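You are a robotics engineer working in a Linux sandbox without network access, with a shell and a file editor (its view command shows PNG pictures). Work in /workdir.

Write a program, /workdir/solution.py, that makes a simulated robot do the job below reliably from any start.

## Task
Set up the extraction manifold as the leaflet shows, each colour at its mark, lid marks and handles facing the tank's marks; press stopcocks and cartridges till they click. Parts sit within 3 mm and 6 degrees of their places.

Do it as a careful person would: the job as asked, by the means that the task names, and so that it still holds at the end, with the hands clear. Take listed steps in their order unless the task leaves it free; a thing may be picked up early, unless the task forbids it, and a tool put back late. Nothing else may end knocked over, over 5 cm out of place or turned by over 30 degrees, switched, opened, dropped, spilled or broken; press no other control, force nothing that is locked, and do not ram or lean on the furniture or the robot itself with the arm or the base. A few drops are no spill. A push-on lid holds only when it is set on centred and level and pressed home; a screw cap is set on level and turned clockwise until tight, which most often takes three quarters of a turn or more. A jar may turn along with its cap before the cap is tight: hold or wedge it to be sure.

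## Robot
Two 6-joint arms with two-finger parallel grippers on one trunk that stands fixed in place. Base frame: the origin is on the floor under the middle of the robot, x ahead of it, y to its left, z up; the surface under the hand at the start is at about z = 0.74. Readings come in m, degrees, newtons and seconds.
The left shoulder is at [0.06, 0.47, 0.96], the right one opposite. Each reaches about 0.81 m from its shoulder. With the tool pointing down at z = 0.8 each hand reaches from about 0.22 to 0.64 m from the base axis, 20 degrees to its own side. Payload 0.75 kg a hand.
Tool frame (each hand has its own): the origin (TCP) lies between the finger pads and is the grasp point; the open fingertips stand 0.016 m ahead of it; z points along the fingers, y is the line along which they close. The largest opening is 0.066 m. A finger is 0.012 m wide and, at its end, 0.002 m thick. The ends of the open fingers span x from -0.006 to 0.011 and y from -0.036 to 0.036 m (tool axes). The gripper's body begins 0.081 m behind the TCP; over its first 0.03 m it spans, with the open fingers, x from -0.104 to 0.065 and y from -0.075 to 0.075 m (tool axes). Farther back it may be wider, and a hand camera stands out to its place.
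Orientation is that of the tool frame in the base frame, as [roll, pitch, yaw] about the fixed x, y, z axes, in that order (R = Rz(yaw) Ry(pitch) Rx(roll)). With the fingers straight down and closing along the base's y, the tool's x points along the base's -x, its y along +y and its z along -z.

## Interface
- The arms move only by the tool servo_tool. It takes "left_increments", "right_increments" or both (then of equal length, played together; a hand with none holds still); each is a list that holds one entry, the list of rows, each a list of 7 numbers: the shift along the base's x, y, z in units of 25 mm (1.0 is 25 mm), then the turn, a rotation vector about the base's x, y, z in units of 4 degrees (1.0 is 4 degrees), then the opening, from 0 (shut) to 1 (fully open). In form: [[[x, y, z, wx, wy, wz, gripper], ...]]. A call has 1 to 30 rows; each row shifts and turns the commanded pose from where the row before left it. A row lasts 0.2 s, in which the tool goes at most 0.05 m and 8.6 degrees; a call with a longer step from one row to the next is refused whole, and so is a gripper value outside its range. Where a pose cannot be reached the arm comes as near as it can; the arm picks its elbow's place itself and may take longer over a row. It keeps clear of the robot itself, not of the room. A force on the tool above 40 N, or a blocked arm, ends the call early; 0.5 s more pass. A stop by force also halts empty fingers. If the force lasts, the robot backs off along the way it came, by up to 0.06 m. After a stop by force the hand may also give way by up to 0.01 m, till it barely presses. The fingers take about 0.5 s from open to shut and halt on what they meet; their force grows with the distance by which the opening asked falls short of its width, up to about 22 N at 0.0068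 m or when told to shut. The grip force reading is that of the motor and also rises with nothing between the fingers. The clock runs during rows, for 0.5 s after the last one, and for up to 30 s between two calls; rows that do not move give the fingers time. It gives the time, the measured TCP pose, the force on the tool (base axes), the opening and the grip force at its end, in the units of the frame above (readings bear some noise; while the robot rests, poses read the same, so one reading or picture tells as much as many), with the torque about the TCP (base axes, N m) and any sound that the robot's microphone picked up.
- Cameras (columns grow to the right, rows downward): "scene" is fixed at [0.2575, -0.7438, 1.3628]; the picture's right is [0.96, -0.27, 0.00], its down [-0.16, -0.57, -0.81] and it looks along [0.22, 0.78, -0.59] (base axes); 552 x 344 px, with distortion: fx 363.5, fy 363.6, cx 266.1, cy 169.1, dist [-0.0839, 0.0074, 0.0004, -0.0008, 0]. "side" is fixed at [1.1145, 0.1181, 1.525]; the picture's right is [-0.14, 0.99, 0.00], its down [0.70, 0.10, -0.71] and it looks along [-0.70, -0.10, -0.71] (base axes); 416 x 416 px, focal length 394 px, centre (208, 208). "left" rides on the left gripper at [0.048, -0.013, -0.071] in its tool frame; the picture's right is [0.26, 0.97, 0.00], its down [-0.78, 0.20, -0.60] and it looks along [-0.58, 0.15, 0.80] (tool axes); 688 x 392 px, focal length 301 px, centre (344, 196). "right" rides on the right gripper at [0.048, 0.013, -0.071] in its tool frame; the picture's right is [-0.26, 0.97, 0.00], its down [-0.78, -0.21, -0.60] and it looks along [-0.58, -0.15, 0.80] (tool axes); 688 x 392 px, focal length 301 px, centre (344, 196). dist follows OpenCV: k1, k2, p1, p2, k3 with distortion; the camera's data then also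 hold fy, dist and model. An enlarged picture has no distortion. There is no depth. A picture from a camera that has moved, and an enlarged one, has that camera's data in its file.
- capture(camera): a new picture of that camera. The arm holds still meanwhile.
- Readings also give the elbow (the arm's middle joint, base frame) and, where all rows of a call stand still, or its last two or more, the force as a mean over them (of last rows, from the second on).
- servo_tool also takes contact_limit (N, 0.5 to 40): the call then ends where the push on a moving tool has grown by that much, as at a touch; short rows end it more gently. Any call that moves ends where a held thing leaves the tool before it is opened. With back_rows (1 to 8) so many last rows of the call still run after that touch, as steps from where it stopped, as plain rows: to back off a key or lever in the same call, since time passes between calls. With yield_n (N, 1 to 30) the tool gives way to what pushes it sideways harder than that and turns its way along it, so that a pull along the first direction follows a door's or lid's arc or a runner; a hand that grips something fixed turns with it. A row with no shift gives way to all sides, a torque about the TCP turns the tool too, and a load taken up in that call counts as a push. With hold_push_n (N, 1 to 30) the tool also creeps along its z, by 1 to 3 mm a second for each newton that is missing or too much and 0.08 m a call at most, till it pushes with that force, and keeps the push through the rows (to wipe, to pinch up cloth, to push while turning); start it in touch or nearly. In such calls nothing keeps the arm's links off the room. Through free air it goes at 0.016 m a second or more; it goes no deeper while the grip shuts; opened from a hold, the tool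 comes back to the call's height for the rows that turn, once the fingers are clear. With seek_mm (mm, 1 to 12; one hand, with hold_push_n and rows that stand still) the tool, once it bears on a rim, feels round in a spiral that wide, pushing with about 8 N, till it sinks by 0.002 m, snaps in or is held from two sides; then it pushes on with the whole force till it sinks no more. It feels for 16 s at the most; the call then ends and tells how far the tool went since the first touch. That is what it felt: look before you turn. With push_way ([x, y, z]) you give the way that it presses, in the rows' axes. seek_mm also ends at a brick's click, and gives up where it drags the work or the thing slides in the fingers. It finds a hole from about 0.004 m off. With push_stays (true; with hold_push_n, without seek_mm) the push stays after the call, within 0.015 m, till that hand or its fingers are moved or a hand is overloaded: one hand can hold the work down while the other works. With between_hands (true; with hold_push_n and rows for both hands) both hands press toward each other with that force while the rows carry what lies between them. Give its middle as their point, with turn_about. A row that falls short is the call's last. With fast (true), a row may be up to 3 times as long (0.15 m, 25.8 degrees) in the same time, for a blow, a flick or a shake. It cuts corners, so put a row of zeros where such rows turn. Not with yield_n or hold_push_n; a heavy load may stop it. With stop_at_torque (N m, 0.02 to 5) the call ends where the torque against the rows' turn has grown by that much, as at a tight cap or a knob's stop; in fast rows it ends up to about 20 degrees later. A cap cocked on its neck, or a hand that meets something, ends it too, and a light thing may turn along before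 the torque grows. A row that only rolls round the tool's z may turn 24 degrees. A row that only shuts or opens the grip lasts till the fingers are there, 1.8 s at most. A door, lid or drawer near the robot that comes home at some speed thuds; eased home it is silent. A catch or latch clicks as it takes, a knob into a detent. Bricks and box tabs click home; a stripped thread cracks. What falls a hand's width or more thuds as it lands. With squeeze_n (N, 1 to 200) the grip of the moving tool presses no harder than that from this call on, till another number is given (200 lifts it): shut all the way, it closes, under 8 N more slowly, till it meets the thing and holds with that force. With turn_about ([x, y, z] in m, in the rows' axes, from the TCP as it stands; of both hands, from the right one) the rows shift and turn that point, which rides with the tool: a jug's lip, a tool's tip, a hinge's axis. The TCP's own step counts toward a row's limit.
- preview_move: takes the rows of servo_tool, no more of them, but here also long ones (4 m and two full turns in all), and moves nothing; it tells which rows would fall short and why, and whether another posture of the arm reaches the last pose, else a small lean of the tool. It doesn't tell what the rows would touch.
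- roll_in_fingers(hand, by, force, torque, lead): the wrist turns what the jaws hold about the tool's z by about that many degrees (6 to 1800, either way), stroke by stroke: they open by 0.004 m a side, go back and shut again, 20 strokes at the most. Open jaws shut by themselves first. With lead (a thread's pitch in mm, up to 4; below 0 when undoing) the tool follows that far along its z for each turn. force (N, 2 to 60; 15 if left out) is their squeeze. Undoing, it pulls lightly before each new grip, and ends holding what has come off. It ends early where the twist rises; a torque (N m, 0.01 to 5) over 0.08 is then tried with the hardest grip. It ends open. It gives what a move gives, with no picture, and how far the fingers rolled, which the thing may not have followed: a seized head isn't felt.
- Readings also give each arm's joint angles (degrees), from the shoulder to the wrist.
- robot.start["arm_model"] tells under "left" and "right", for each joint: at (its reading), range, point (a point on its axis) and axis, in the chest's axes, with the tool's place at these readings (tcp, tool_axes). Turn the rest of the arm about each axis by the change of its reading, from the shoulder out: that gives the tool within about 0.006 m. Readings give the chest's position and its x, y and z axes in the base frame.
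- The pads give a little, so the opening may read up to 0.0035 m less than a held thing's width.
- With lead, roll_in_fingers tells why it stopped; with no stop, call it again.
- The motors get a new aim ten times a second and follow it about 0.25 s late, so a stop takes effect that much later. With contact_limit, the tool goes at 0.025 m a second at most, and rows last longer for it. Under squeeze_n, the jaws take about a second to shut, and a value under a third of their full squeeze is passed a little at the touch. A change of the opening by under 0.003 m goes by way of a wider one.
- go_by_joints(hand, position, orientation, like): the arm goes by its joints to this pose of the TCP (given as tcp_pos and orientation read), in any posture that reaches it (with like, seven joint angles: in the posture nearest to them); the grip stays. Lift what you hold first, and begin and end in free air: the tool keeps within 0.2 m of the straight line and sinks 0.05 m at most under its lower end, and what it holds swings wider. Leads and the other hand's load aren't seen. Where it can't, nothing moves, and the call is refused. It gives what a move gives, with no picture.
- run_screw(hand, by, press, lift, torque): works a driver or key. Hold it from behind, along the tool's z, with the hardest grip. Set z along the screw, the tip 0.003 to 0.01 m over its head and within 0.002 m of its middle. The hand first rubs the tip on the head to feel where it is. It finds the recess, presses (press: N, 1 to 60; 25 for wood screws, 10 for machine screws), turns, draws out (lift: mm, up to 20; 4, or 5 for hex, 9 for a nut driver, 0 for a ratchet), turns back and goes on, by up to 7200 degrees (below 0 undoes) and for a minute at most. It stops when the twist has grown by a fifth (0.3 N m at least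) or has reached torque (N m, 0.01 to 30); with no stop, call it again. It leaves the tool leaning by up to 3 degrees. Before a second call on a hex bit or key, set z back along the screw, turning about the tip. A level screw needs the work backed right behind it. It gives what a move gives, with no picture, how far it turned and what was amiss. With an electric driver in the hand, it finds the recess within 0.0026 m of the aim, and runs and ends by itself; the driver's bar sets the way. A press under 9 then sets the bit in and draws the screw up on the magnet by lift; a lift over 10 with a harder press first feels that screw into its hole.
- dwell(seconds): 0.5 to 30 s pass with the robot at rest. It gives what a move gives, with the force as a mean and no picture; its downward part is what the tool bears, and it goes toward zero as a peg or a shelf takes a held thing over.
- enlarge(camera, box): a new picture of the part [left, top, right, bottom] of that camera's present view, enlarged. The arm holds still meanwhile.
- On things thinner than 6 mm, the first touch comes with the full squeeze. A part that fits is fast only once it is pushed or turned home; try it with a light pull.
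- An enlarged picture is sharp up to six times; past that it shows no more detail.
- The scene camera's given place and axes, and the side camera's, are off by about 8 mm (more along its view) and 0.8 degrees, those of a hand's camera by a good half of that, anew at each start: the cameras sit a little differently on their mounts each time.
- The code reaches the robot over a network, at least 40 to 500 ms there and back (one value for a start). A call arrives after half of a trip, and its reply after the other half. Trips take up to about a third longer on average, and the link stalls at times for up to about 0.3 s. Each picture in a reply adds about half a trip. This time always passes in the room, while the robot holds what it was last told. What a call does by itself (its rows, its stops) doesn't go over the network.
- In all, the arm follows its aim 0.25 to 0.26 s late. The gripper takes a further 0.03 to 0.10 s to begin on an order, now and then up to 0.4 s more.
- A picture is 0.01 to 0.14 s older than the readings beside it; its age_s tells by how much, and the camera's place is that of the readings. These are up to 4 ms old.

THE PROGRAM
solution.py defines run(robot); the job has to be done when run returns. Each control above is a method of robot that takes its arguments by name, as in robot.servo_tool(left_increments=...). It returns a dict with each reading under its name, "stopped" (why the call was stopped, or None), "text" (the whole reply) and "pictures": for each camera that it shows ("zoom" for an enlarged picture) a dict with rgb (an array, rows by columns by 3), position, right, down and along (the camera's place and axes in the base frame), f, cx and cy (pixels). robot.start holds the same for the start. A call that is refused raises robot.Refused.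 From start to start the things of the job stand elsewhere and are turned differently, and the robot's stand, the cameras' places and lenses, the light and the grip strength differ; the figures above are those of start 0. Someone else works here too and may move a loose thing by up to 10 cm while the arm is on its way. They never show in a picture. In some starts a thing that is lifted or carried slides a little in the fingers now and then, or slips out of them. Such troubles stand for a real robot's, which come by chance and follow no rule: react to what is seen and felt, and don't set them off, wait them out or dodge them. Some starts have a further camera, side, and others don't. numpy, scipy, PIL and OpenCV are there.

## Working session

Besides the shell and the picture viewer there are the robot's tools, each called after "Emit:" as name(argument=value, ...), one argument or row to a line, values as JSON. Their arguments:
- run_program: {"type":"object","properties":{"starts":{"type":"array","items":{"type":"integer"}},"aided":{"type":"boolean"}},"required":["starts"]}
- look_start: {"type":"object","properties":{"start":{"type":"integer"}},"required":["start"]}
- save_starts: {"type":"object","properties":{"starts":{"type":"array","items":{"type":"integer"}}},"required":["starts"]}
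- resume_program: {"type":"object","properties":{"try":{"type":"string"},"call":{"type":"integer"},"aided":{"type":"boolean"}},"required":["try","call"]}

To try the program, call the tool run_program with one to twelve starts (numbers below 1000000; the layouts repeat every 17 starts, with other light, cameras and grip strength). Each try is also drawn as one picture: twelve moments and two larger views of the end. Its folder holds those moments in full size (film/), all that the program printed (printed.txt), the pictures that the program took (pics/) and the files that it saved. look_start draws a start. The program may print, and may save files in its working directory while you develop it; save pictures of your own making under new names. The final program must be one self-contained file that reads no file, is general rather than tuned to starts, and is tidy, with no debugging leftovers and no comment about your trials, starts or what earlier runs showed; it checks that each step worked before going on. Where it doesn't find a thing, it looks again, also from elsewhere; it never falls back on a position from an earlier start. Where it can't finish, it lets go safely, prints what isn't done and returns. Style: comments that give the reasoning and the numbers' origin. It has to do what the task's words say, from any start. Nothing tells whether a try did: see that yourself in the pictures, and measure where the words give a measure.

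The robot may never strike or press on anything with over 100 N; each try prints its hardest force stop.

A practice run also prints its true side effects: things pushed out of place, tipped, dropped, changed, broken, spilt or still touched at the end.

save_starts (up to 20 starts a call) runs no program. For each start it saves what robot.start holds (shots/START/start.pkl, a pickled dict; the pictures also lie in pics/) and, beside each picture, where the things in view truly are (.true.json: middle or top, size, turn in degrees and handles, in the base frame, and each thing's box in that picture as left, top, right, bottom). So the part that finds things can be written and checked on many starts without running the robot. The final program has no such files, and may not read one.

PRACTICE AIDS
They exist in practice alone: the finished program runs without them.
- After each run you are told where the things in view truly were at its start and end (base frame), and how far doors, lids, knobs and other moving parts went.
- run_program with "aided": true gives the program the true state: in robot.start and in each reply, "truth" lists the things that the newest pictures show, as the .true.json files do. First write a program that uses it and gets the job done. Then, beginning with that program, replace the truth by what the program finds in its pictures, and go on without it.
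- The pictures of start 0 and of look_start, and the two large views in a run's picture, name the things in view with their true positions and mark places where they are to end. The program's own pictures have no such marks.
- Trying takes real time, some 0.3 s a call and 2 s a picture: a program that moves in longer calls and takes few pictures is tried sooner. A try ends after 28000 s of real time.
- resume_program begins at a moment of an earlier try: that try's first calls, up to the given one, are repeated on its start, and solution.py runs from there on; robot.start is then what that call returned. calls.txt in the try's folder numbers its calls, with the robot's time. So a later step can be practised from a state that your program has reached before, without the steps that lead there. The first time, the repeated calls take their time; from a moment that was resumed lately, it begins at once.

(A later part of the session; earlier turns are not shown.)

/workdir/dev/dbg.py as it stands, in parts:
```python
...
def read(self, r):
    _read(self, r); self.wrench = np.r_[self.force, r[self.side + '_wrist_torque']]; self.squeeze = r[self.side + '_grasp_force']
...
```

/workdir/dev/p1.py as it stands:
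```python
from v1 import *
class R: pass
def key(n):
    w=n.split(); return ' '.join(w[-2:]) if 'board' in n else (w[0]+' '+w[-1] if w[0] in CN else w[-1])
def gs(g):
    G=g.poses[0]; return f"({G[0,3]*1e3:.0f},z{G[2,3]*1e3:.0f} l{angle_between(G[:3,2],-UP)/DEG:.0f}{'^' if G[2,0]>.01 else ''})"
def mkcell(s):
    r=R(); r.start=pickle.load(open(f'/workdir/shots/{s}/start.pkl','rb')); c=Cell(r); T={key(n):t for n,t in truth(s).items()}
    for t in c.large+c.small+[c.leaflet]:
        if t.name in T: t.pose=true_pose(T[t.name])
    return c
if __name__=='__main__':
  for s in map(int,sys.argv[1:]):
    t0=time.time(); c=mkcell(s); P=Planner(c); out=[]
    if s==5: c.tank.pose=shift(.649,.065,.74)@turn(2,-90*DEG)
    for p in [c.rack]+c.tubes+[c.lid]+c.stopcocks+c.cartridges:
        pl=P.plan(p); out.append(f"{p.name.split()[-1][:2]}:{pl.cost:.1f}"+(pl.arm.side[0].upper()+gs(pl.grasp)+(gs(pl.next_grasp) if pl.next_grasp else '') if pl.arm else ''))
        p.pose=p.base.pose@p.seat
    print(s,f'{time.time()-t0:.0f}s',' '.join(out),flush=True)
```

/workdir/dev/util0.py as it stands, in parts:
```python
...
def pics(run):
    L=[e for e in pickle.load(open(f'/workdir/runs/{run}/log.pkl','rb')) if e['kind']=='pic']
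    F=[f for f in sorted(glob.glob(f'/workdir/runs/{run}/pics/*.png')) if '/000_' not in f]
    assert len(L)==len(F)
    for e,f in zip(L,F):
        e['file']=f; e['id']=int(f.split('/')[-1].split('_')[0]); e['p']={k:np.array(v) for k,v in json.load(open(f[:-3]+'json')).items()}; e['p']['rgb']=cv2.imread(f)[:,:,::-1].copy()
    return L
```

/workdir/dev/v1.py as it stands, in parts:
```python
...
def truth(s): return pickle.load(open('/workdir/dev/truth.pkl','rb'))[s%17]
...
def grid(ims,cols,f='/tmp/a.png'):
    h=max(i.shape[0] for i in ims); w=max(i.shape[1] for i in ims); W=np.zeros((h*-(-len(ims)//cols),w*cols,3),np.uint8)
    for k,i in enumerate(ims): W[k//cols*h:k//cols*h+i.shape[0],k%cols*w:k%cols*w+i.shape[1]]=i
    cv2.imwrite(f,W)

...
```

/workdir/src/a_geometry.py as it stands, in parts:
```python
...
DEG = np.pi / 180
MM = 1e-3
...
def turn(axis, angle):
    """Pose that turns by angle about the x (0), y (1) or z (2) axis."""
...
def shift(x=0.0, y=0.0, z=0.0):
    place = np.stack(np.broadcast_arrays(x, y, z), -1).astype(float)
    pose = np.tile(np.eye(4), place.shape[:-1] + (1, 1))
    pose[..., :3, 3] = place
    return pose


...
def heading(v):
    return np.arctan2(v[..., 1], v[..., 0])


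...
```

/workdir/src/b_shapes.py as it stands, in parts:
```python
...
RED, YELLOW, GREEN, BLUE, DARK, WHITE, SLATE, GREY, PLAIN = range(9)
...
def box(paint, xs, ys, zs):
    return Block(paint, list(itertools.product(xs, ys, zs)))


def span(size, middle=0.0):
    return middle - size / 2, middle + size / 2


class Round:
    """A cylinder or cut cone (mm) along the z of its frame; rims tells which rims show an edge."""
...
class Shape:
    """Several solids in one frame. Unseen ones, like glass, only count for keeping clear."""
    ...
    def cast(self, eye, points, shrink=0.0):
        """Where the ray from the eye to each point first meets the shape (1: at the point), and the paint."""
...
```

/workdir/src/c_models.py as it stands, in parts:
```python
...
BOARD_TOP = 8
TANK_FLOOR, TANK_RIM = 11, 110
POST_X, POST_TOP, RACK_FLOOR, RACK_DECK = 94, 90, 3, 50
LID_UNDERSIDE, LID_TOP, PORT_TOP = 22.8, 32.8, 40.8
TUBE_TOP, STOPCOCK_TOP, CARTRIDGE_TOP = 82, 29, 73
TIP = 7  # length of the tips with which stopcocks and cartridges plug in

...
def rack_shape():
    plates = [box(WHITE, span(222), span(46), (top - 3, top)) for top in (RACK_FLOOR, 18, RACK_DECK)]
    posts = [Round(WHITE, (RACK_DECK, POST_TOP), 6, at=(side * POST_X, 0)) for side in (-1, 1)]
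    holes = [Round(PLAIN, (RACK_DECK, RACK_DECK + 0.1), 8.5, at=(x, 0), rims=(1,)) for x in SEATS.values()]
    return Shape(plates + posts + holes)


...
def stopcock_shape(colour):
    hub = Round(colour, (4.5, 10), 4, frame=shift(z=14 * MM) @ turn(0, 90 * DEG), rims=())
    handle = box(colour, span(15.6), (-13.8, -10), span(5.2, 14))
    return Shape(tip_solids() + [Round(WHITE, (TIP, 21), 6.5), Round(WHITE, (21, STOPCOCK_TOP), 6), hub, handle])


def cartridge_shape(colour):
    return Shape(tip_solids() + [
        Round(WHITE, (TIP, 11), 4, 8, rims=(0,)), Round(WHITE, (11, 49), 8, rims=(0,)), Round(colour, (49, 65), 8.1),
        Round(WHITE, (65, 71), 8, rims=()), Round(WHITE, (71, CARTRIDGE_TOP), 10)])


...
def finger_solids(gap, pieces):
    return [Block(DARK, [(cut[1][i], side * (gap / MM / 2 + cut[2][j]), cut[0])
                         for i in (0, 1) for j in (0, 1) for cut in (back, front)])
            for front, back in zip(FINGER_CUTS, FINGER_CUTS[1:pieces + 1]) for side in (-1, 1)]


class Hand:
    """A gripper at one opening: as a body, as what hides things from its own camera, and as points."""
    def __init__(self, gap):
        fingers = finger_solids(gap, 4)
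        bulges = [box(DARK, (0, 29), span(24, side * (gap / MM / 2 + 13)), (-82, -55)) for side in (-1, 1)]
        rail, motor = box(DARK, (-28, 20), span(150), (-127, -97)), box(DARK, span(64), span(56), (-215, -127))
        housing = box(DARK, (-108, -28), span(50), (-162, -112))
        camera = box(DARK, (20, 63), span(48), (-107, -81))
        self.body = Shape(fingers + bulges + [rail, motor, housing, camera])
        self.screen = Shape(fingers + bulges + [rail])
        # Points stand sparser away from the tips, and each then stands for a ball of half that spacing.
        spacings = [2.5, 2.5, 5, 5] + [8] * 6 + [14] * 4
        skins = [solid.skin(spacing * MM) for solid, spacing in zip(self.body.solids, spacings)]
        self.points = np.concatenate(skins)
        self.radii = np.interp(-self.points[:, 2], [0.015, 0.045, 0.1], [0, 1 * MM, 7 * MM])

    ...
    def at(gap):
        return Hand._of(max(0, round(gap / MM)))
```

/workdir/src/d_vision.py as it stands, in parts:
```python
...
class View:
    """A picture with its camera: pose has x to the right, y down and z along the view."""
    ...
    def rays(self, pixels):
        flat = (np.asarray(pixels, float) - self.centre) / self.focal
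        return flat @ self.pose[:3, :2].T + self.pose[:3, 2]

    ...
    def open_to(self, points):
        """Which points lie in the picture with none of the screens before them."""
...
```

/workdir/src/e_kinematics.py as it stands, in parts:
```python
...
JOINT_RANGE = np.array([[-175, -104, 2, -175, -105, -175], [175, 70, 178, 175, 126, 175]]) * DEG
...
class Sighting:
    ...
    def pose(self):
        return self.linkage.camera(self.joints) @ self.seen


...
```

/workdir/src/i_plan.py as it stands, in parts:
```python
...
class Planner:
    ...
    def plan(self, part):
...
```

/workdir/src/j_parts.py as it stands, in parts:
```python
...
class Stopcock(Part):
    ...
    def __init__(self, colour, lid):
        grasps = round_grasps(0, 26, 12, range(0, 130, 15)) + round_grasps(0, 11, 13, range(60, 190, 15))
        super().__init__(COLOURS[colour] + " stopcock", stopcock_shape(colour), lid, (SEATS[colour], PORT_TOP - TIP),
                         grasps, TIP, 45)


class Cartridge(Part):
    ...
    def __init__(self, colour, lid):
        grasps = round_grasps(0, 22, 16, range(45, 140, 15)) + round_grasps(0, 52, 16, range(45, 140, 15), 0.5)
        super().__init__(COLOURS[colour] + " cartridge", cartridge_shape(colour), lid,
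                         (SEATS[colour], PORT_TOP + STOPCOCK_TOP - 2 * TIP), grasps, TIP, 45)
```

```bash
cd /workdir && ls runs | tail -40 && ls shots | head -50 && cat dev/g8.py dev/v1.py dev/e4.py dev/m3.py dev/m4.py dev/m1.py
```

```text
002_start0
003_start0
004_start0
005_start1
005_start14
005_start6
005_start9
006_start0
006_start14
007_start10
007_start11
007_start12
007_start13
007_start15
007_start16
007_start2
007_start3
007_start4
007_start5
007_start7
007_start8
008_start10
008_start13
008_start16
008_start8
009_start10
009_start13
009_start16
009_start8
010_start16
011_start16
012_start16
0
1
10
11
12
13
14
15
16
2
3
4
5
6
7
8
9
from v1 import *
class Th:
    def __init__(s,t): s.name=t['name']; s.shape=shape_of(s.name); s.true=true_pose(t); s.pose=s.true.copy(); s.flat='board' in s.name or 'tank' in s.name
    def resting(s):
        p=shift(*s.pose[:2,3],BENCH if s.flat else BENCH+.004)@turn(2,heading(s.pose[:3,0]))
        return p,(belief(1e3,.3,.1,1e3) if s.flat else belief(1e3,5,3,1e3))
for r in sorted(glob.glob('/workdir/runs/007_*')):
    s=int(r.split('start')[1]); L=util0.pics(r.split('/')[-1]); T=truth(s)
    for e in L: T.update({t['name']:t for t in e.get('truth',[]) if t['name'] not in T})
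    things=[Th(t) for n,t in T.items() if n.split()[0] not in CN and t.get('tilt',0)<1 and 'leaflet' not in n]; K={}; SS=[]; ALL=[]
    for h in('left','right'):
        E=[e for e in L if e['cam']==h]; e=E[1]
        mount=inverse(base0.rd(e['state'],h))@campose(e['p']); v=View(e['p'],inverse(FINGERTIPS)@mount); S=Shape(finger_solids(e['state'][h+'_gripper_width'],1))
        P,m=slide(v,S,np.eye(4),.012,.0005,False); f=refine([v],S,P,belief(5,8,.3,.3),2*MM); f=refine([v],S,f.pose,belief(5,8,.3,.3),1*MM,np.eye(4))
        K[h]=k=Linkage(shift(*base0.SH[h]),inverse(f.pose)@v.pose)
        for e in E:
            q=nearest_posture(postures(inverse(k.shoulder)@campose(e['p'])@inverse(mount)),base0.rq(e['state'],h))
            ALL.append((h,q,e['file'],e['box'],e['state'][h+'_gripper_width']))
            if e['box'] is not None: continue
            for t in things:
                v=View(e['p'],k.camera(q),screens=[(Hand.at(0).screen,k.hand(q))]+[(o.shape,o.pose) for o in things if o is not t])
                if not v.within(v.project(carry(t.true,t.shape.middle))[0],-80): continue
                Q,m=slide(v,t.shape,t.true,.04,.002,level=False); v.screens=v.screens[:1]+[(o.shape,Q@inverse(t.true)@o.pose) for o in things if o is not t]; f=refine([v],t.shape,Q,belief(15,15,3,3),4*MM); f=refine([v],t.shape,f.pose,belief(15,15,3,3),3*MM)
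                if f.merit>.55 and f.count>60: SS.append(Sighting(k,q,v.pose,t,f))
    calibrate(list(K.values()),SS)
    print(s,[sum(x.linkage is k for x in SS) for k in K.values()],'chi',np.median([(lambda m:m@x.information@m)(step_between(x.pose(),x.thing.pose)) for x in SS]).round(1),' '.join(f"{t.name.split()[-2][:4]}{(step_between(t.true,t.pose)/U)[[0,1,2,5]].round(1)}" for t in things), K['right'].errors[:6]/DEG)
    pickle.dump(dict(K={h:(k.lens,k.errors) for h,k in K.items()},ALL=ALL),open(f'/workdir/dev/cal{s}.pkl','wb'))
import sys; sys.path.insert(0,'/workdir/dev')
import util0, base0, json, glob, pickle, time, os
for f in sorted(glob.glob('/workdir/src/*.py')): exec(compile(open(f).read(),f,'exec'))
np.set_printoptions(precision=2,suppress=True,linewidth=170)
U=np.array([MM]*3+[DEG]*3)
def campose(p):
    T=np.eye(4); u,_,V=np.linalg.svd(np.c_[p['right'],p['down'],p['along']]); T[:3,:3]=u@V; T[:3,3]=p['position']; return T
CN={v:k for k,v in COLOURS.items()}
def shape_of(n):
    w=n.split()
    if 'tank' in n: return tank_shape()
    if 'leaflet' in n: return leaflet_shape()
    if 'rack' in n: return rack_shape()
    if 'lid' in n: return lid_shape()
    if 'tube board' in n: return tube_board_shape()
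    if 'board' in n: return cartridge_board_shape()
    return dict(tube=tube_shape,stopcock=stopcock_shape,cartridge=cartridge_shape)[w[-1]](CN[w[0]])
_S={}
def true_pose(t):
    n=t['name']
    if n not in _S: _S[n]=shape_of(n)
    return shift(*t['centre'])@turn(2,t['yaw']*DEG)@turn(0,t.get('tilt',0)*DEG)@shift(*-_S[n].middle)
def truth(s): return pickle.load(open('/workdir/dev/truth.pkl','rb'))[s%17]
def draw(view,items,sc=1.0,col=(255,0,255)):
    im=cv2.resize(np.clip(view.image,0,255).astype(np.uint8)[:,:,::-1].copy(),None,fx=sc,fy=sc,interpolation=cv2.INTER_AREA if sc<1 else cv2.INTER_CUBIC)
    for shape,pose in items:
        for u in Outline(view,shape,pose).pixels: cv2.circle(im,tuple((((u+.5)*sc-.5)*8).astype(int)),9,col,-1,cv2.LINE_AA,3)
    return im
def label(im,t):
    cv2.putText(im,str(t),(3,13),0,.45,(0,0,0),3); cv2.putText(im,str(t),(3,13),0,.45,(0,255,255),1); return im
def grid(ims,cols,f='/tmp/a.png'):
    h=max(i.shape[0] for i in ims); w=max(i.shape[1] for i in ims); W=np.zeros((h*-(-len(ims)//cols),w*cols,3),np.uint8)
    for k,i in enumerate(ims): W[k//cols*h:k//cols*h+i.shape[0],k%cols*w:k%cols*w+i.shape[1]]=i
    cv2.imwrite(f,W)

def plot(series,w=520,h=150,title=''):
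    im=np.full((h,w,3),255,np.uint8); X=np.concatenate([np.asarray(s[0],float) for s in series]); Y=np.concatenate([np.asarray(s[1],float) for s in series])
    x0,x1,y0,y1=np.nanmin(X),np.nanmax(X),np.nanmin(Y),np.nanmax(Y); f=lambda x,y:(int(35+(x-x0)/(x1-x0+1e-9)*(w-40)),int(h-8-(y-y0)/(y1-y0+1e-9)*(h-16)))
    if y0<0<y1: cv2.line(im,f(x0,0),f(x1,0),(190,190,190),1)
    for s,c in zip(series,[(200,0,0),(0,0,220),(0,150,0),(0,0,0),(200,0,200)]*5):
        P=[f(x,y) for x,y in zip(s[0],s[1]) if np.isfinite(x+y)]
        if len(s)<3: cv2.polylines(im,[np.array(P)],False,c,1,cv2.LINE_AA)
        for p in P: cv2.circle(im,p,2,c,-1)
    for t,p in ((f'{y1:.1f}',(0,12)),(f'{y0:.1f}',(0,h-4)),(f'{title} x {x0:.1f}..{x1:.1f}',(w//3,12))): cv2.putText(im,t,p,0,.4,(0,0,0),1)
    im[-1]=0; return im
SURVEY=[((.27,-.30,1.08),0,0,0),((.50,-.33,1.06),0,5,0),((.52,-.24,1.02),-95,0,0),((.45,-.14,1.04),90,0,0),((.52,-.18,1.0),100,35,0),((.33,-.05,1.0),10,25,0),((.42,0,1.02),50,55,130)]
def run(robot):
    b=B(robot); T={t['name']:np.array(t['centre']) for t in robot.start['truth']}; t0=time.time()
    rng=np.random.default_rng(1)
    def sp(h,k):
        s=1 if h=='right' else -1; p,az,ti,ro=SURVEY[k]; return ik(h,pose(tool(az*s,ti,ro*s),np.array(p)*[1,s,1]))
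    try:
        for h in SH: b.jmove(h,sp(h,0))
        for h in SH:
            done=set()
            for g in (1,.4):
                b.shift(h,[0,0,0],g=g); cx=344+(-28 if h=='left' else 28)*0; w=125 if g==1 else 70
                b.pic(h,[cx-w,150-w*.57,cx+w,150+w*.57])
            for k in range(len(SURVEY)):
                b.jmove(h,sp(h,k),hold=1,g=0); P=b.pic(h); T.update({t['name']:np.array(t['centre']) for t in b.log[-1].get('truth',[])})
                if h=='right' and k<4:
                    for n in T:
                        u,z=proj(P,T[n])
                        if 'stopcock' in n and n not in done and 20<u[0]<668 and 15<u[1]<135+.5*abs(u[0]-344):
                            done.add(n); u=np.clip(u,[58,33],[630,359]); b.pic(h,[u[0]-57,u[1]-32.5,u[0]+57,u[1]+32.5])
            b.jmove(h,sp(h,0))
        print('survey',b.last['time'],time.time()-t0)
        h='right'; band=np.array([.33,.85,.4,.25,.25,.25])*D
        for p,az,ti in (((.45,-.1,.9),40,10),((.4,-.05,1.05),70,95)):
            X=pose(tool(az,ti),p); q=ik(h,X,np.array([0,0,1,0,-1 if ti>90 else 1,0]))
            if ti<90:
                r=robot.go_by_joints(hand=h,position=list(p),orientation=Rot.from_matrix(X[:3,:3]).as_euler('xyz',degrees=True).tolist(),like=np.insert(q/D,2,0).tolist()); b.last=r; b.cmd[h]=X; b.note('gbj',r); print(r['time'],r['text'][-300:])
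            else: b.jmove(h,q)
            print(q/D,rq(b.last,h)/D)
            for mode in ('over','centre','dither'):
                for i in range(6):
                    Y=X.copy(); Y[:3,3]+=rng.normal(0,.008,3); qt=ik(h,Y,q); s=np.sign(qt-q); mid=(q+qt)/2
                    qs=[mid+band*s,qt+band*s,qt+band*s]
                    if mode=='centre': qs+=[qt+band*s,qt]
                    if mode=='dither': qs=[mid+band*s]+[qt+band*s*a for a in (1.4,1.4,-1.3,-1.3,1.15,1.15,-1,-1,.85,.85,-.6,0)]
                    b.path(h,[fk(h,x) for x in qs]); b.log[-1].update(mode=mode,qt=qt,s=s,q0=q); q=qt
        b.jmove(h,sp(h,0)); print(sp(h,0)/D,rq(b.last,h)/D)
    finally: b.save(); print(b.last['time'],time.time()-t0)
from m1 import *
def chain(r,side,until=9999):
    M=[m for m in moves(r) if m['side']==side and m['call']<until]; sh=shift(.06,-.47 if side=='right' else .47,.96)
    C=shift(*(sh@links(M[0]['q0'])[3])[:3,3])@turn(1,np.pi)
    for m in M:
        a=m['a0']; m['cmds']=[]
        for b in m['aims']: C=nudged(C,step_between(a,b)); a=b; m['cmds'].append(inverse(sh)@C)
        m['C']=inverse(sh)@C
    return M
def feats(q):
    ax,pt=joint_axes(q); w,e,wr,t=links(q); g=-UP
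    tq=lambda v: ax@np.cross(v,g)
    return np.array([tq(unit(e[:3,3])),tq(e[:3,2]),tq(t[:3,2]),tq(t[:3,0])]).T   # joint x feature
if __name__=='__main__':
    I=[]
    for k,(r,side,u) in enumerate((('009_start16','left',189),('009_start10','left',153),('009_start13','left',999))):
        M=chain(r,side,u); D=np.array([step_between(m['C'],links(m['q'])[3])/U for m in M])
        I.append([plot([([m['call'] for m in M],D[:,j])],title='xyzXYZ'[j]) for j in range(6)])
    grid([I[k][j] for j in range(6) for k in range(3)],3)
from m3 import *
from scipy.optimize import least_squares
SETS=[('009_start16','left',189),('009_start16','right',999),('009_start10','left',153),('009_start10','right',999),('009_start13','left',999),('009_start8','left',999)]
CH=[chain(*s) for s in SETS]
R=[(k,m) for k,M in enumerate(CH) for m in M if m['q'][4]>20*DEG and m['q'][2]>35*DEG]
ks=np.array([k for k,m in R]); Q=np.array([m['q'] for k,m in R]); C=np.array([m['C'] for k,m in R]); F=np.array([feats(q) for q in Q])
J=np.array([twists(*joint_axes(q),links(q)[3][:3,3]) for q in Q]); TAU=np.einsum('nij,ni->nj',J,np.array([m['w'] for k,m in R]))
def res(o,show=False):
    d=(Q-postures(shift(*(o.reshape(-1,3)[ks]*MM).T)@C)[:,0])/DEG; d=np.nan_to_num(d); out=[]
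    for j in range(6):
        A=np.c_[F[:,j]*[j==1,j in(1,2),j in(1,2,3,4),j>0],TAU[:,j]]; c=np.linalg.lstsq(A,d[:,j],rcond=1e-6)[0]; r=d[:,j]-A@c; out.append(r)
        if show: print(j,c,'K',round(-1/c[4]/DEG),'sd',d[:,j].std().round(3),r.std().round(3),'diff',(np.diff(r).std()/1.41).round(3)); I.append(plot([(TAU[:,j],r+c[4]*TAU[:,j],0)],h=260,title=j))
    return np.concatenate(out)
I=[]
s=least_squares(res,np.zeros(3*len(SETS)),loss='soft_l1',f_scale=.1); print(s.x.reshape(-1,3).round(1).tolist()); res(s.x,True); grid(I,3)
from v1 import *
def moves(r):
    f=open(f'/workdir/runs/{r}/moves.pkl','rb'); M=[]
    while 1:
        try: M.append(pickle.load(f))
        except Exception: return M
def aimq(m,k=-1):
    sh=shift(.06,-.47 if m['side']=='right' else .47,.96); return nearest_posture(postures(inverse(sh)@m['aims'][k]),m['q'])
if __name__=='__main__':
  for r in sys.argv[1:]:
    for m in moves(r):
        d=(aimq(m)-m['q'])/DEG
        if np.abs(d).max()>4: print(r,m['call'],len(m['aims']),m['q0']/DEG,m['q']/DEG,d)
```

```bash
cd /workdir && rm -f /tmp/a.png && python3 mont.py 2 1 start0/pics/000_scene.png start0/pics/000_side.png start0/pics/000_left.png start0/pics/000_right.png; cat mont.py
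```

```text
import sys
from PIL import Image, ImageDraw
# usage: mont.py cols scale files...
cols=int(sys.argv[1]); sc=float(sys.argv[2]); fs=sys.argv[3:]
ims=[Image.open(f).convert('RGB') for f in fs]
ims=[i.resize((int(i.width*sc),int(i.height*sc)),Image.LANCZOS) for i in ims]
w=max(i.width for i in ims);h=max(i.height for i in ims)
W=Image.new('RGB',(w*cols,h*((len(ims)+cols-1)//cols)))
for k,i in enumerate(ims):
    ImageDraw.Draw(i).text((2,2),fs[k].split('/')[-1][:-4],fill=(255,0,255))
    W.paste(i,((k%cols)*w,(k//cols)*h))
W.save('/tmp/a.png')
```

View /tmp/a.png

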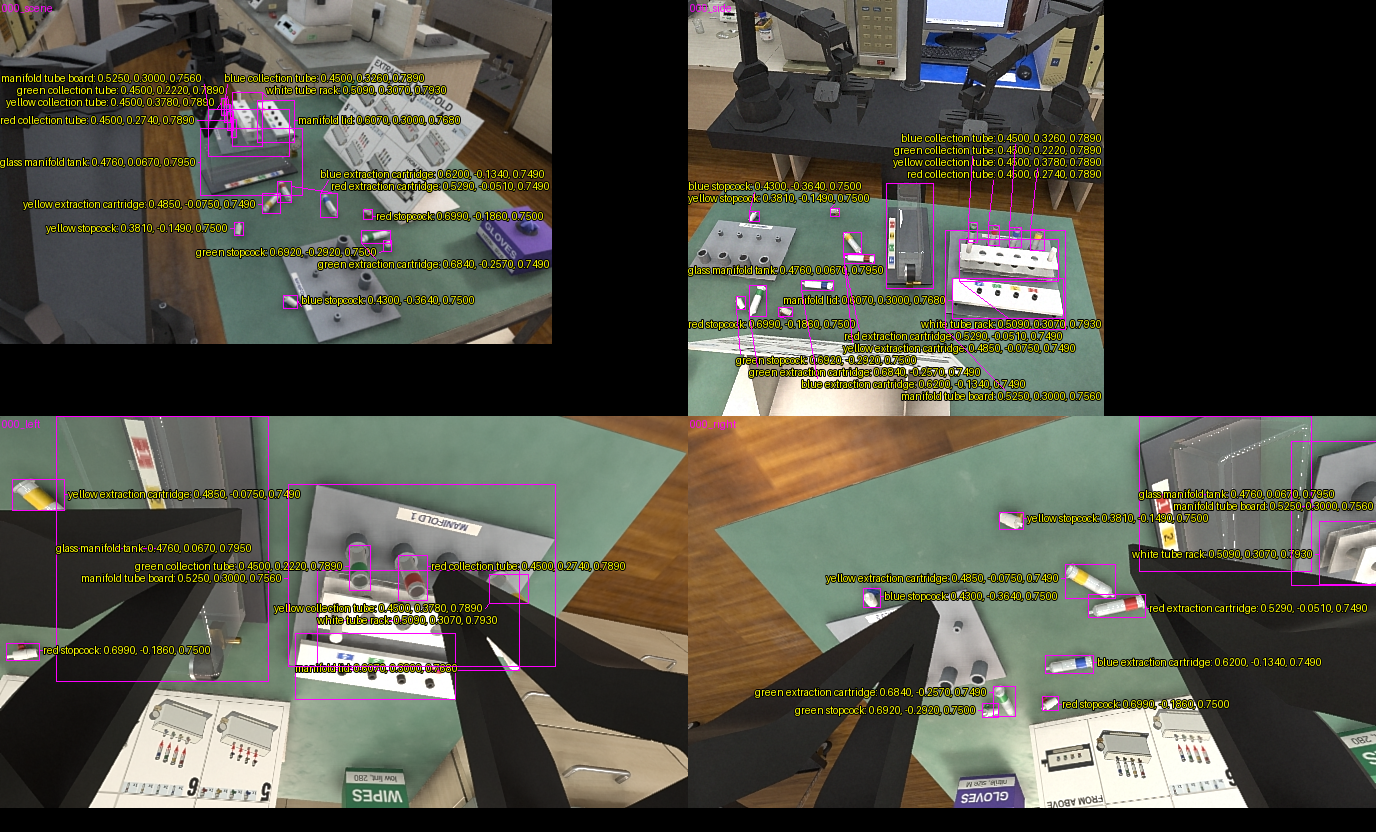

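```bash
cd /workdir && cat dev/util0.py dev/p2.py dev/p3.py && cat > dev/h1.py <<'E'
from v1 import *
ims=[]
L=util0.pics('007_start10'); K=pickle.load(open('/workdir/dev/cal10.pkl','rb'))['K']
def show(v,S,H):
    yy,xx=np.mgrid[:392:2,:688:2]; P=v.pose[:3,3]+v.rays(np.c_[xx.ravel(),yy.ravel()])*.5; v.screens=[(S,H)]
    m=(~v.open_to(P)).reshape(yy.shape).astype(np.uint8); im=(255*(v.rgb[:,:,::-1]/255.)**.6).astype(np.uint8).copy()
    c,_=cv2.findContours(m,cv2.RETR_LIST,cv2.CHAIN_APPROX_SIMPLE); cv2.drawContours(im,[x*2 for x in c],-1,(255,0,255),1); ims.append(im)
e=[e for e in L if e['cam']=='right' and e['box'] is None][1]
show(View(e['p'],K['right'][0]),Hand.at(0).screen,np.eye(4))
st=pickle.load(open('/workdir/shots/10/start.pkl','rb')); show(View(st['pictures']['right'],K['right'][0]),Hand.at(.066).screen,np.eye(4))
n=0
for f in sorted(glob.glob('/workdir/runs/009_start1[06]/v*.pkl')):
    d=pickle.load(open(f,'rb'))
    if d['f']<480 and 'cartr' in d['name'] and n<2:
        n+=1; v=View(dict(rgb=cv2.imdecode(d['rgb'],1),f=d['f'],cx=d['c'][0],cy=d['c'][1]),d['pose']); g,H=d['hands'][0]; print(f,g,d['f']); show(v,Hand.at(g).screen,H)
grid(ims,2)
E
cd dev && rm -f /tmp/a.png && python3 h1.py
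```

```text
import sys; sys.path.insert(0,'/workdir/dev')
from base0 import *
import cv2,json,glob
def pics(run):
    L=[e for e in pickle.load(open(f'/workdir/runs/{run}/log.pkl','rb')) if e['kind']=='pic']
    F=[f for f in sorted(glob.glob(f'/workdir/runs/{run}/pics/*.png')) if '/000_' not in f]
    assert len(L)==len(F)
    for e,f in zip(L,F):
        e['file']=f; e['id']=int(f.split('/')[-1].split('_')[0]); e['p']={k:np.array(v) for k,v in json.load(open(f[:-3]+'json')).items()}; e['p']['rgb']=cv2.imread(f)[:,:,::-1].copy()
    return L
from p1 import *
s=int(sys.argv[1]); c=mkcell(s); P=Planner(c)
print('tank',c.tank.pose[:3,3],heading(c.tank.pose[:3,0])/DEG)
for p in [c.rack]+c.tubes+[c.lid]+c.stopcocks+c.cartridges:
    g=p.grasps
    if any(a in p.name for a in sys.argv[2:]):
        o=f'{p.name} ok {np.isfinite(g.costs).sum()}/{len(g.costs)}'
        for a in c.arms:
            f=P.finishing(a,p)+g.costs; k=P.picking(a,p,g)+g.costs
            o+=f' | {a.side} fin {np.isfinite(f).sum()} {f.min():.1f}{gs(g[f.argmin()])} pick {np.isfinite(k).sum()} {k.min():.1f}{gs(g[k.argmin()])}'
        print(o)
    p.pose=p.base.pose@p.seat
from p1 import *
for s,n in ((0,'red stopcock'),(1,'yellow stopcock'),(2,'blue stopcock'),(3,'red cartridge'),(5,'yellow cartridge'),(11,'blue cartridge'),(0,'blue cartridge'),(3,'blue stopcock'),(7,'blue stopcock'),(9,'red stopcock'),(11,'green stopcock')):
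    c=mkcell(s); P=Planner(c); p=[t for t in c.small if t.name==n][0]; g=p.grasps
    near=[(t.name,round(1e3*float(Cell.room(carry(p.pose,p.shape.skin),0,[(t.shape,t.pose)],False)))) for t in c.known([p])]
    o=f'{s} {n} {p.middle} axis {p.pose[:3,2]} near {[x for x in near if x[1]<19]}'
    for a in c.arms:
        at=p.pose@g.poses; way=at[:,None]@shift(z=np.array([0,-.4,-1])*APPROACH)
        r=reach(a,np.concatenate([way,(shift(z=p.lift)@at)[:,None]],1))[0]+g.costs; cr=P.crowding(p,way,g.widths,g.costs)
        o+=f' {a.side} reach {np.isfinite(r).sum()} room {np.isfinite(cr).sum()}'
    print(o)
```

View /tmp/a.png

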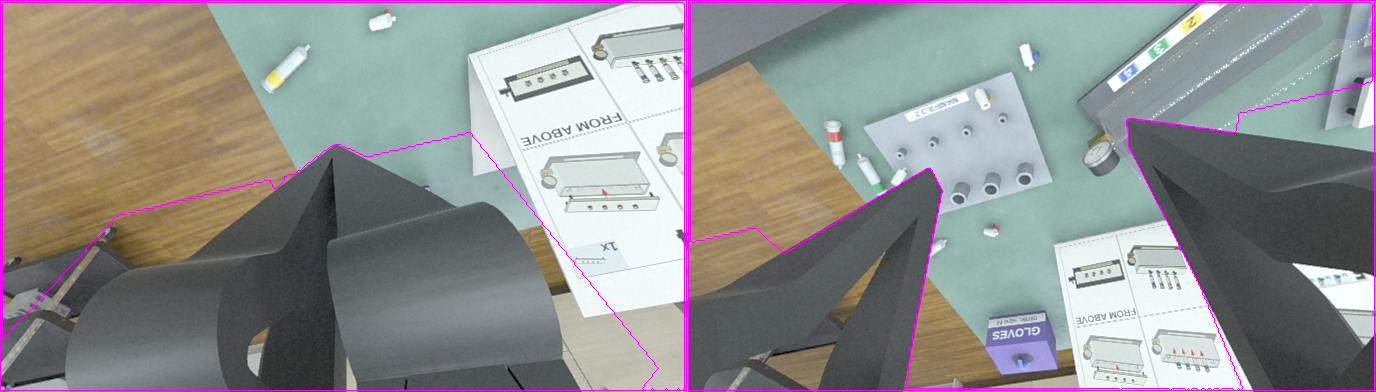

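```bash
cd /workdir && cat > dev/h2.py <<'E'
from v1 import *
from scipy.optimize import minimize
ims=[]; D=[]
L=util0.pics('007_start10'); K=pickle.load(open('/workdir/dev/cal10.pkl','rb'))['K']
yy,xx=np.mgrid[4:388:3,4:684:3]; px=np.c_[xx.ravel(),yy.ravel()]
for h in ('right','left'):
    E=[e for e in L if e['cam']==h and e['box'] is None]; mx=np.max([e['p']['rgb'] for e in E],0); sd=np.std([e['p']['rgb'].astype(float) for e in E],0).max(-1)
    D.append((View(dict(E[0]['p'],rgb=mx),K[h][0]),0,sd<22))
    for g0 in (.0143,.066):
        P=[]
        if g0>.06: P=[pickle.load(open(f'/workdir/shots/{s}/start.pkl','rb'))['pictures'][h] for s in (10,)]
        if P: D.append((View(P[0],K[h][0]),g0,P[0]['rgb'].max(-1)<60))
def S(p,gap):
    return Shape(finger_solids(gap,4)+[Round(DARK,span(p[3],side*(gap/MM/2+p[4])),p[2],frame=shift(p[0]*MM,0,p[1]*MM)@turn(0,90*DEG)) for side in (-1,1)]+[box(DARK, (-28, 20), span(150), (-127, -97))])
def mask(p,v,g): return np.isfinite(S(p,g).cast(v.pose[:3,3],v.pose[:3,3]+v.rays(px)*.5)[0])
f=lambda p:sum(np.sum(mask(p,v,g)!=m[px[:,1],px[:,0]]) for v,g,m in D if g==0)
r=minimize(f,[12,-68,13,24,13],method='Nelder-Mead',options=dict(initial_simplex=np.array([12,-68,13,24,13])+np.r_[np.zeros((1,5)),np.eye(5)*3],maxfev=250)); print(r.x,r.fun)
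for v,g,m in D:
    m=mask(r.x,v,g).reshape(yy.shape).astype(np.uint8); im=(255*(v.rgb[:,:,::-1]/255.)**.6).astype(np.uint8).copy()
    c,_=cv2.findContours(m,cv2.RETR_LIST,cv2.CHAIN_APPROX_SIMPLE); cv2.drawContours(im,[x*3+4 for x in c],-1,(255,0,255),1); ims.append(cv2.resize(im,None,fx=.7,fy=.7))
grid(ims,2)
E
cd dev && rm -f /tmp/a.png && python3 h2.py; grep -n "cartr" ../runs/009_start16/log.txt ../runs/009_start10/log.txt | cut -c1-200; cat p1.py
```

```text
[ 12.86 -66.11  10.93  24.59  13.18] 2863.0
../runs/009_start16/log.txt:146:413s c215 plan yellow cartridge 2.1R(-0,z50 l60^)
../runs/009_start16/log.txt:147:424s c218 v47 yellow cartridge m0.89 n74 [-3.9 -11.2 1.1 0.2 0.4 -1.9] err [-3.2 -10.2 1.4] tilt 87.6/88 yaw -124.9/-123.0
../runs/009_start16/log.txt:151:440s c228 v48 yellow cartridge m0.58 n11 [2.2 -1.5 -1.9 2.3 3.4 -0.6] err [-3.1 -9.7 0.9] tilt 83.3/85 yaw -125.6/-121.0
../runs/009_start16/log.txt:152:440s c228 plan yellow cartridge -0.6R(0,z52 l56^)
../runs/009_start16/log.txt:153:451s c231 v49 yellow cartridge m0.58 n11 [0.8 -0.2 -0.3 -0.2 -0.5 0. ] err [0.2 -8.2 1.1] tilt 1.9/2 yaw 75.0/111.0
../runs/009_start16/log.txt:156:455s c234 v51 yellow cartridge m0.58 n11 [0.3 0. -0. 0. -0.2 -0. ] err [0.4 -8.6 0.9] tilt 1.4/1 yaw 77.2/114.0
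../runs/009_start16/log.txt:160:465s c240 lowered yellow cartridge 0.0 [2. 2.4 8.6 0.4 -1.1 0.6] [0.4 1.4 4.3]
../runs/009_start16/log.txt:161:465s c241 v53 yellow cartridge m0.58 n11 [-0.2 0.1 0. 0. 0.1 0. ] err [0.7 -8.3 1. ] tilt 2.0/1 yaw 78.1/114.0
../runs/009_start16/log.txt:164:470s c244 v54 yellow cartridge m0.05 n50 [-0.7 1.5 -0.9 -2.1 -0. -0. ] err [74.5 -416.8 908.5] tilt 1.2/88 yaw 77.6/-143.0
../runs/009_start16/log.txt:165:470s c244 RESULT yellow cartridge [0. 0. 0. 0. 0. 0.] truly [-389.8 -156.1 -910.9] tilt 88 yaw -42
from v1 import *
class R: pass
def key(n):
    w=n.split(); return ' '.join(w[-2:]) if 'board' in n else (w[0]+' '+w[-1] if w[0] in CN else w[-1])
def gs(g):
    G=g.poses[0]; return f"({G[0,3]*1e3:.0f},z{G[2,3]*1e3:.0f} l{angle_between(G[:3,2],-UP)/DEG:.0f}{'^' if G[2,0]>.01 else ''})"
def mkcell(s):
    r=R(); r.start=pickle.load(open(f'/workdir/shots/{s}/start.pkl','rb')); c=Cell(r); T={key(n):t for n,t in truth(s).items()}
    for t in c.large+c.small+[c.leaflet]:
        if t.name in T: t.pose=true_pose(T[t.name])
    return c
if __name__=='__main__':
  for s in map(int,sys.argv[1:]):
    t0=time.time(); c=mkcell(s); P=Planner(c); out=[]
    if s==5: c.tank.pose=shift(.649,.065,.74)@turn(2,-90*DEG)
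    for p in [c.rack]+c.tubes+[c.lid]+c.stopcocks+c.cartridges:
        pl=P.plan(p); out.append(f"{p.name.split()[-1][:2]}:{pl.cost:.1f}"+(pl.arm.side[0].upper()+gs(pl.grasp)+(gs(pl.next_grasp) if pl.next_grasp else '') if pl.arm else ''))
        p.pose=p.base.pose@p.seat
    print(s,f'{time.time()-t0:.0f}s',' '.join(out),flush=True)
```

View /tmp/a.png

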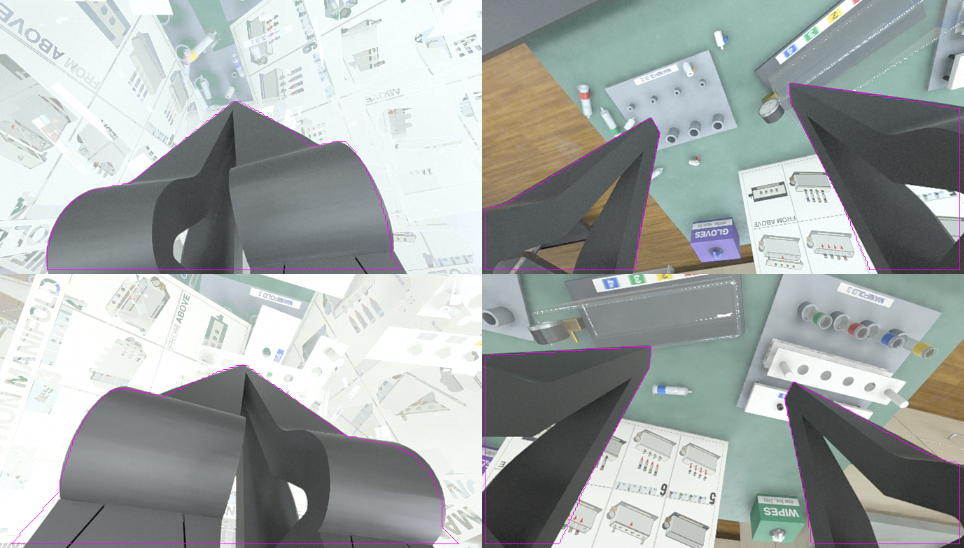

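```bash
cd /workdir && cp -r src /tmp/src_old && cat > /tmp/ed.py <<'E'
def ed(f,*pairs):
    p='/workdir/src/'+f if '/' not in f else f; s=open(p).read()
    for a,b in zip(pairs[::2],pairs[1::2]):
        assert s.count(a)==1,(s.count(a),a); s=s.replace(a,b)
    open(p,'w').write(s)
def between(f,a,b,new):
    p='/workdir/src/'+f if '/' not in f else f; s=open(p).read(); assert s.count(a)==1,(s.count(a),a); i=s.index(a); j=s.index(b,i+1) if b else len(s)
    open(p,'w').write(s[:i]+new+s[j:])
E
cp /tmp/ed.py dev/ed.py; cd dev; python3 - <<'E'
from ed import *
ed('c_models.py','TANK_FLOOR, TANK_RIM = 11, 110','TANK_FLOOR, TANK_RIM = 16, 110','94, 90, 3, 50','94, 90, 4, 50',
'TIP = 7  # length of the tips with which stopcocks and cartridges plug in','TIP, PLUG = 7, 6  # the length of the tips of stopcocks and cartridges, and how deep they plug in',
'plates = [box(WHITE, span(222), span(46), (top - 3, top)) for top in (RACK_FLOOR, 18, RACK_DECK)]','plates = [box(WHITE, span(222), span(46), zs) for zs in ((0, RACK_FLOOR), (15, 18), (47, RACK_DECK))]',
'bulges = [box(DARK, (0, 29), span(24, side * (gap / MM / 2 + 13)), (-82, -55)) for side in (-1, 1)]',
'''knuckles = shift(13 * MM, 0, -66 * MM) @ turn(0, 90 * DEG)
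        bulges = [Round(DARK, span(25, side * (gap / MM / 2 + 13.2)), 11.5, frame=knuckles) for side in (-1, 1)]''')
ed('j_parts.py','PORT_TOP - TIP),\n                         grasps, TIP, 45','PORT_TOP - PLUG),\n                         grasps, PLUG, 45','- 2 * TIP), grasps, TIP, 45','- 2 * PLUG), grasps, PLUG, 45')
E
cat > p4.py <<'E'
from p1 import *
import v1
one=int(sys.argv[1])
if one: JOINT_RANGE[0,4]=-20*DEG; _p=v1.postures; v1.postures=lambda t:np.repeat(_p(t)[...,:1,:],2,-2)
for s in range(17):
    c=mkcell(s); P=Planner(c); out=[]
    if s==5: c.tank.pose=shift(.649,.065,.74)@turn(2,-90*DEG)
    for p in [c.rack]+c.tubes+[c.lid]+c.stopcocks+c.cartridges:
        pl=P.plan(p); out.append(f"{pl.cost:4.1f}"); p.pose=p.base.pose@p.seat
    print(f'{s:2d}',one,' '.join(out),c.tank.pose[:2,3],round(heading(c.tank.pose[:3,0])/DEG),flush=True)
E
(OPENBLAS_NUM_THREADS=1 python3 p4.py 0 > /tmp/o0 & OPENBLAS_NUM_THREADS=1 python3 p4.py 1 > /tmp/o1; wait); paste -d'\n' <(cut -c1-75 /tmp/o0) /tmp/o1
```

```text
 0 0  0.5  0.0  0.0  0.1  0.3  0.6  inf  1.9  2.5  2.0  2.6  1.0  1.4  5.1 
 0 1  0.5  0.0  0.0  0.1  0.3  0.6  inf  2.1  2.6  2.2  3.0  1.0  1.4  5.6 [0.46 0.06] 8
 1 0  0.5  0.1  0.6  1.1  1.6  0.6  2.0  inf  3.5  2.1  0.7  0.9  0.7  0.8 
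 1 1  0.5  0.1  0.6  1.1  1.6  0.6  2.2  inf  4.6  2.2  1.1  1.1  1.1  1.2 [ 0.47 -0.  ] -77
 2 0  1.1  1.0  1.6  1.9  2.1  1.2  2.1  2.3  2.1  inf  1.0  0.8  0.6  0.7 
 2 1  1.1  1.0  1.6  1.9  2.6  1.2  2.2  2.2  2.2  inf  1.2  1.2  0.6  1.1 [ 0.51 -0.04] -94
 3 0  0.9  1.6  2.3  2.7  2.0  1.3  2.4  2.1  2.8  4.3  inf  0.9  2.3  2.5 
 3 1  0.9  1.6  2.3  2.7  2.3  1.3  2.6  2.1  2.9  4.6  inf  1.1  2.3  2.5 [ 0.57 -0.03] -90
 4 0  0.5  0.0  0.0  0.0  0.0  0.5  1.8  2.3  1.8  2.4  0.9  1.0  0.6  0.7 
 4 1  0.5  0.0  0.0  0.0  0.0  0.5  2.0  2.4  1.9  2.4  0.9  1.0  0.6  0.7 [0.42 0.08] 6
 5 0  2.5  1.5  2.2  2.4  3.3  1.4  2.3  3.1  2.9  2.4  3.0  inf  2.5  1.3 
 5 1  2.5  1.5  2.2  2.4  3.6  1.4  2.5  3.3  3.1  2.6  3.2  inf  2.5  1.3 [0.65 0.07] -90
 6 0  0.5  0.0  0.0  0.3  1.1  0.5  1.9  2.0  2.2  2.1  0.9  0.8  1.6  0.9 
 6 1  0.5  0.0  0.0  0.3  1.1  0.5  2.0  2.2  2.4  2.2  1.0  1.0  1.6  1.0 [0.42 0.01] -13
 7 0  0.5  0.1  0.5  1.1  1.6  0.6  2.0  2.2  2.0  4.1  1.6  0.8  1.0  0.8 
 7 1  0.5  0.1  0.5  1.1  1.6  0.6  2.2  2.4  2.2  4.2  1.8  1.2  1.0  1.0 [ 0.41 -0.04] -88
 8 0  0.9  0.6  1.2  2.0  2.0  0.8  2.0  0.2  2.1  2.2  2.4  1.0  0.9  0.9 
 8 1  0.9  0.6  1.2  2.0  2.5  0.8  2.1  0.2  2.1  2.2  2.4  1.1  1.4  1.0 [ 0.41 -0.09] -21
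 9 0  0.5  0.1  0.4  1.1  1.9  0.7  4.9  2.8  2.2  2.0  0.9  1.0  0.9  0.8 
 9 1  0.5  0.1  0.4  1.1  1.9  0.7  5.0  3.0  2.4  2.2  1.0  1.1  1.1  1.1 [0.53 0.05] -84
10 0  0.5  0.0  0.0  0.0  0.2  0.5  1.9  3.3  0.3  2.1  1.0  0.8  0.7  1.3 
10 1  0.5  0.0  0.0  0.0  0.2  0.5  1.9  3.4  0.3  2.1  1.2  1.1  1.0  1.5 [0.36 0.05] -68
11 0  0.9  0.5  0.9  1.5  2.2  1.1  2.4  2.0  5.1  3.1  2.2  1.2  2.3  inf 
11 1  0.9  0.5  0.9  1.5  2.2  1.1  2.5  2.2  5.3  3.2  2.4  1.2  2.3  inf [0.61 0.11] -84
12 0  0.5  1.4  1.0  0.3  0.0  0.6  0.6  1.3  0.1  1.1  0.8  0.8  0.9  1.2 
12 1  0.5  1.4  1.0  0.3  0.0  0.6  0.7  2.0  0.1  1.1  1.1  1.1  1.1  1.2 [0.47 0.03] 107
13 0  0.5  1.1  0.3  0.0  0.0  0.6  0.2  1.9  0.3  2.7  0.6  2.7  1.0  0.7 
13 1  0.5  1.1  0.3  0.0  0.0  0.6  0.2  2.0  0.3  3.0  0.7  3.2  1.3  1.4 [0.45 0.05] 167
14 0  1.4  1.1  1.9  2.3  2.1  inf  2.8  2.2  2.0  2.0  0.8  0.9  0.7  0.8 
14 1  1.4  1.1  1.9  2.3  3.2  inf  2.9  2.3  2.1  2.1  1.0  1.0  1.0  1.2 [ 0.55 -0.02] -86
15 0  2.5  2.0  2.0  1.9  2.3  inf  2.2  1.1  2.3  0.9  1.2  0.9  0.9  0.6 
15 1  3.3  inf  2.2  1.9  2.3  inf  2.2  1.1  2.5  1.4  1.2  0.9  1.1  0.6 [ 0.57 -0.08] 88
16 0  0.5  0.0  0.0  0.0  0.2  0.5  2.1  1.8  2.0  1.9  1.1  2.2  0.9  0.8 
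16 1  0.5  0.0  0.0  0.0  0.2  0.5  2.1  1.8  2.0  2.0  1.1  2.2  1.1  1.0 [0.35 0.01] -101
```

```bash
cd /workdir/dev && cat > /tmp/t.py <<'E'
from p1 import *
from collections import Counter
C=Counter()
for s in range(17):
    T=truth(s)
    for n,t in T.items(): C[(n.split()[-1],t.get('tilt',0),round(t['centre'][2]*1e3-740))]+=1
print(sorted(C.items()))
print([t for n,t in truth(10).items() if 'stopcock' in n][:2])
print([(t['centre'],t['yaw']) for s in range(17) for n,t in truth(s).items() if 'leaflet' in n])
print([(t['centre'][:2],t['yaw']) for s in range(17) for n,t in truth(s).items() if 'board' in n])
from scipy.spatial import ConvexHull
for S,com in ((stopcock_shape(RED),[0,-.001,.0165]),(cartridge_shape(RED),[0,0,.04])):
    H=ConvexHull(S.corners); E=np.unique(H.equations.round(4),axis=0); d=-(E[:,:3]@com+E[:,3]); ok=[(H.equations[:,:3]@(com+e[:3]*x)+H.equations[:,3]).max()<1e-4 for e,x in zip(E,d)]
    print([(round(np.arccos(-e[2])/DEG),round(heading(-e[:3])/DEG),round(x*1e3,1)) for e,x in zip(E[ok],d[ok]) if e[0]<=0])
E
PYTHONPATH=. python3 /tmp/t.py; cat g7.py | head -42
```

```text
from v0 import *
P=dict(w=5.15,t=1.3,xa=.37,xb=.19,yo=.42,gap=-1.1,sl=0.,yi=.085,xc=.19,xd=.37)
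def fing(o,p):
    g=type('P',(),p); S=[]; L=22; o=o/2+g.gap
    for s in(-1,1):
        S.append(Block(DARK,[(-g.w-g.xa*L,s*(o+g.yi*L),-L),(-g.w,s*o,g.sl),(-g.w-g.xa*L,s*(o+g.t+g.yo*L),-L),(-g.w,s*(o+g.t),g.sl),(g.w+g.xb*L,s*(o+g.yi*L),-L),(g.w,s*o,-g.sl),(g.w+g.xb*L,s*(o+g.t+g.yo*L),-L),(g.w,s*(o+g.t),-g.sl)]))
    return Shape(S)
G=[]
for r in sorted(glob.glob('/workdir/runs/007_*')):
    L=util0.pics(r.split('/')[-1])
    for h in('left','right'):
        E=[e for e in L if e['cam']==h][:2]
        V=[(View(e['p'],inverse(base0.rd(e['state'],h))@campose(e['p'])),e['state'][h+'_gripper_width']*1e3) for e in E]
        T,m=slide(V[1][0],fing(V[1][1],P),shift(.0035,0,.016),.012,.0005,False)
        T=refine([V[1][0]],fing(V[1][1],P),T,belief(5,5,.01,.01),2*MM).pose
        G.append([V,T,r[-7:],h])
names=['w','t','xa','xb','yo','gap']; N=len(names); U=np.array([MM]*3+[DEG]*3)
for it in range(8):
    A=[];b=[]
    for i,(V,T,_,_) in enumerate(G):
        for v,o in V:
            S=fing(o,P); ol=Outline(v,S,T); win=[20,14,10,6,4,3,3,3][it]; off,st=ol.nearest_edges(win)
            J=np.zeros((len(off),N+6*len(G))); J[:,N+6*i:N+6*i+6]=ol.rates(T[:3,3])*U
            eye=carry(inverse(T),v.pose[:3,3]); base=S.lines(eye)[0]
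            for k,n in enumerate(names):
                for e in (1e-4,-1e-4):
                    Lx=fing(o,{**P,n:P[n]+e}).lines(eye)[0]
                    if len(Lx)==len(base): J[:,k]=np.sum((v.project(carry(T,Lx[ol.index]))[0]-ol.pixels)*ol.normals,1)/e; break
            w=np.sqrt(st)/(win/4); A.append(J*w[:,None]); b.append(off*w)
        J=np.zeros((3,N+6*len(G))); J[:,N+6*i+3:N+6*i+6]=np.eye(3)/.3; A.append(J); b.append(-Rotation.from_matrix(T[:3,:3]).as_rotvec()/DEG/.3)
    A=np.vstack(A);b=np.concatenate(b);x=np.zeros(A.shape[1])
    for k in range(4):
        w=1/(1+((b-A@x)/1.5)**2); H=(A.T*w)@A+np.eye(len(x))*.01; x=np.linalg.solve(H,(A.T*w)@b)
    for k,n in enumerate(names): P[n]+=x[k]
    for i,g in enumerate(G): g[1]=nudged(g[1],x[N+6*i:N+6*i+6]*U)
print({k:round(float(v),3) for k,v in P.items()},np.sqrt(np.diag(np.linalg.inv(H)))[:N+6],np.median(np.abs(b-A@x)))
X=np.array([step_between(np.eye(4),g[1])/U for g in G]); print(X[::2].mean(0),X[1::2].mean(0),X.std(0)); print(X[:8])
print([g[0][0][1] for g in G[:4]],[g[0][1][1] for g in G[:4]])
print(G[0][0][0][0].pose.round(4).tolist(),G[1][0][0][0].pose.round(4).tolist(),G[5][0][0][0].pose.round(4).tolist())
grid([draw(v,[(fing(o,P),g[1])]) for g in G[:2] for v,o in g[0]],2)Traceback (most recent call last):
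  File "/tmp/t.py", line 1, in <module>
    from p1 import *
  File "/workdir/dev/p1.py", line 1, in <module>
    from v1 import *
  File "/workdir/dev/v1.py", line 2, in <module>
    import util0, base0, json, glob, pickle, time, os
  File "/workdir/dev/util0.py", line 3, in <module>
    import cv2,json,glob
ModuleNotFoundError: No module named 'cv2'
```

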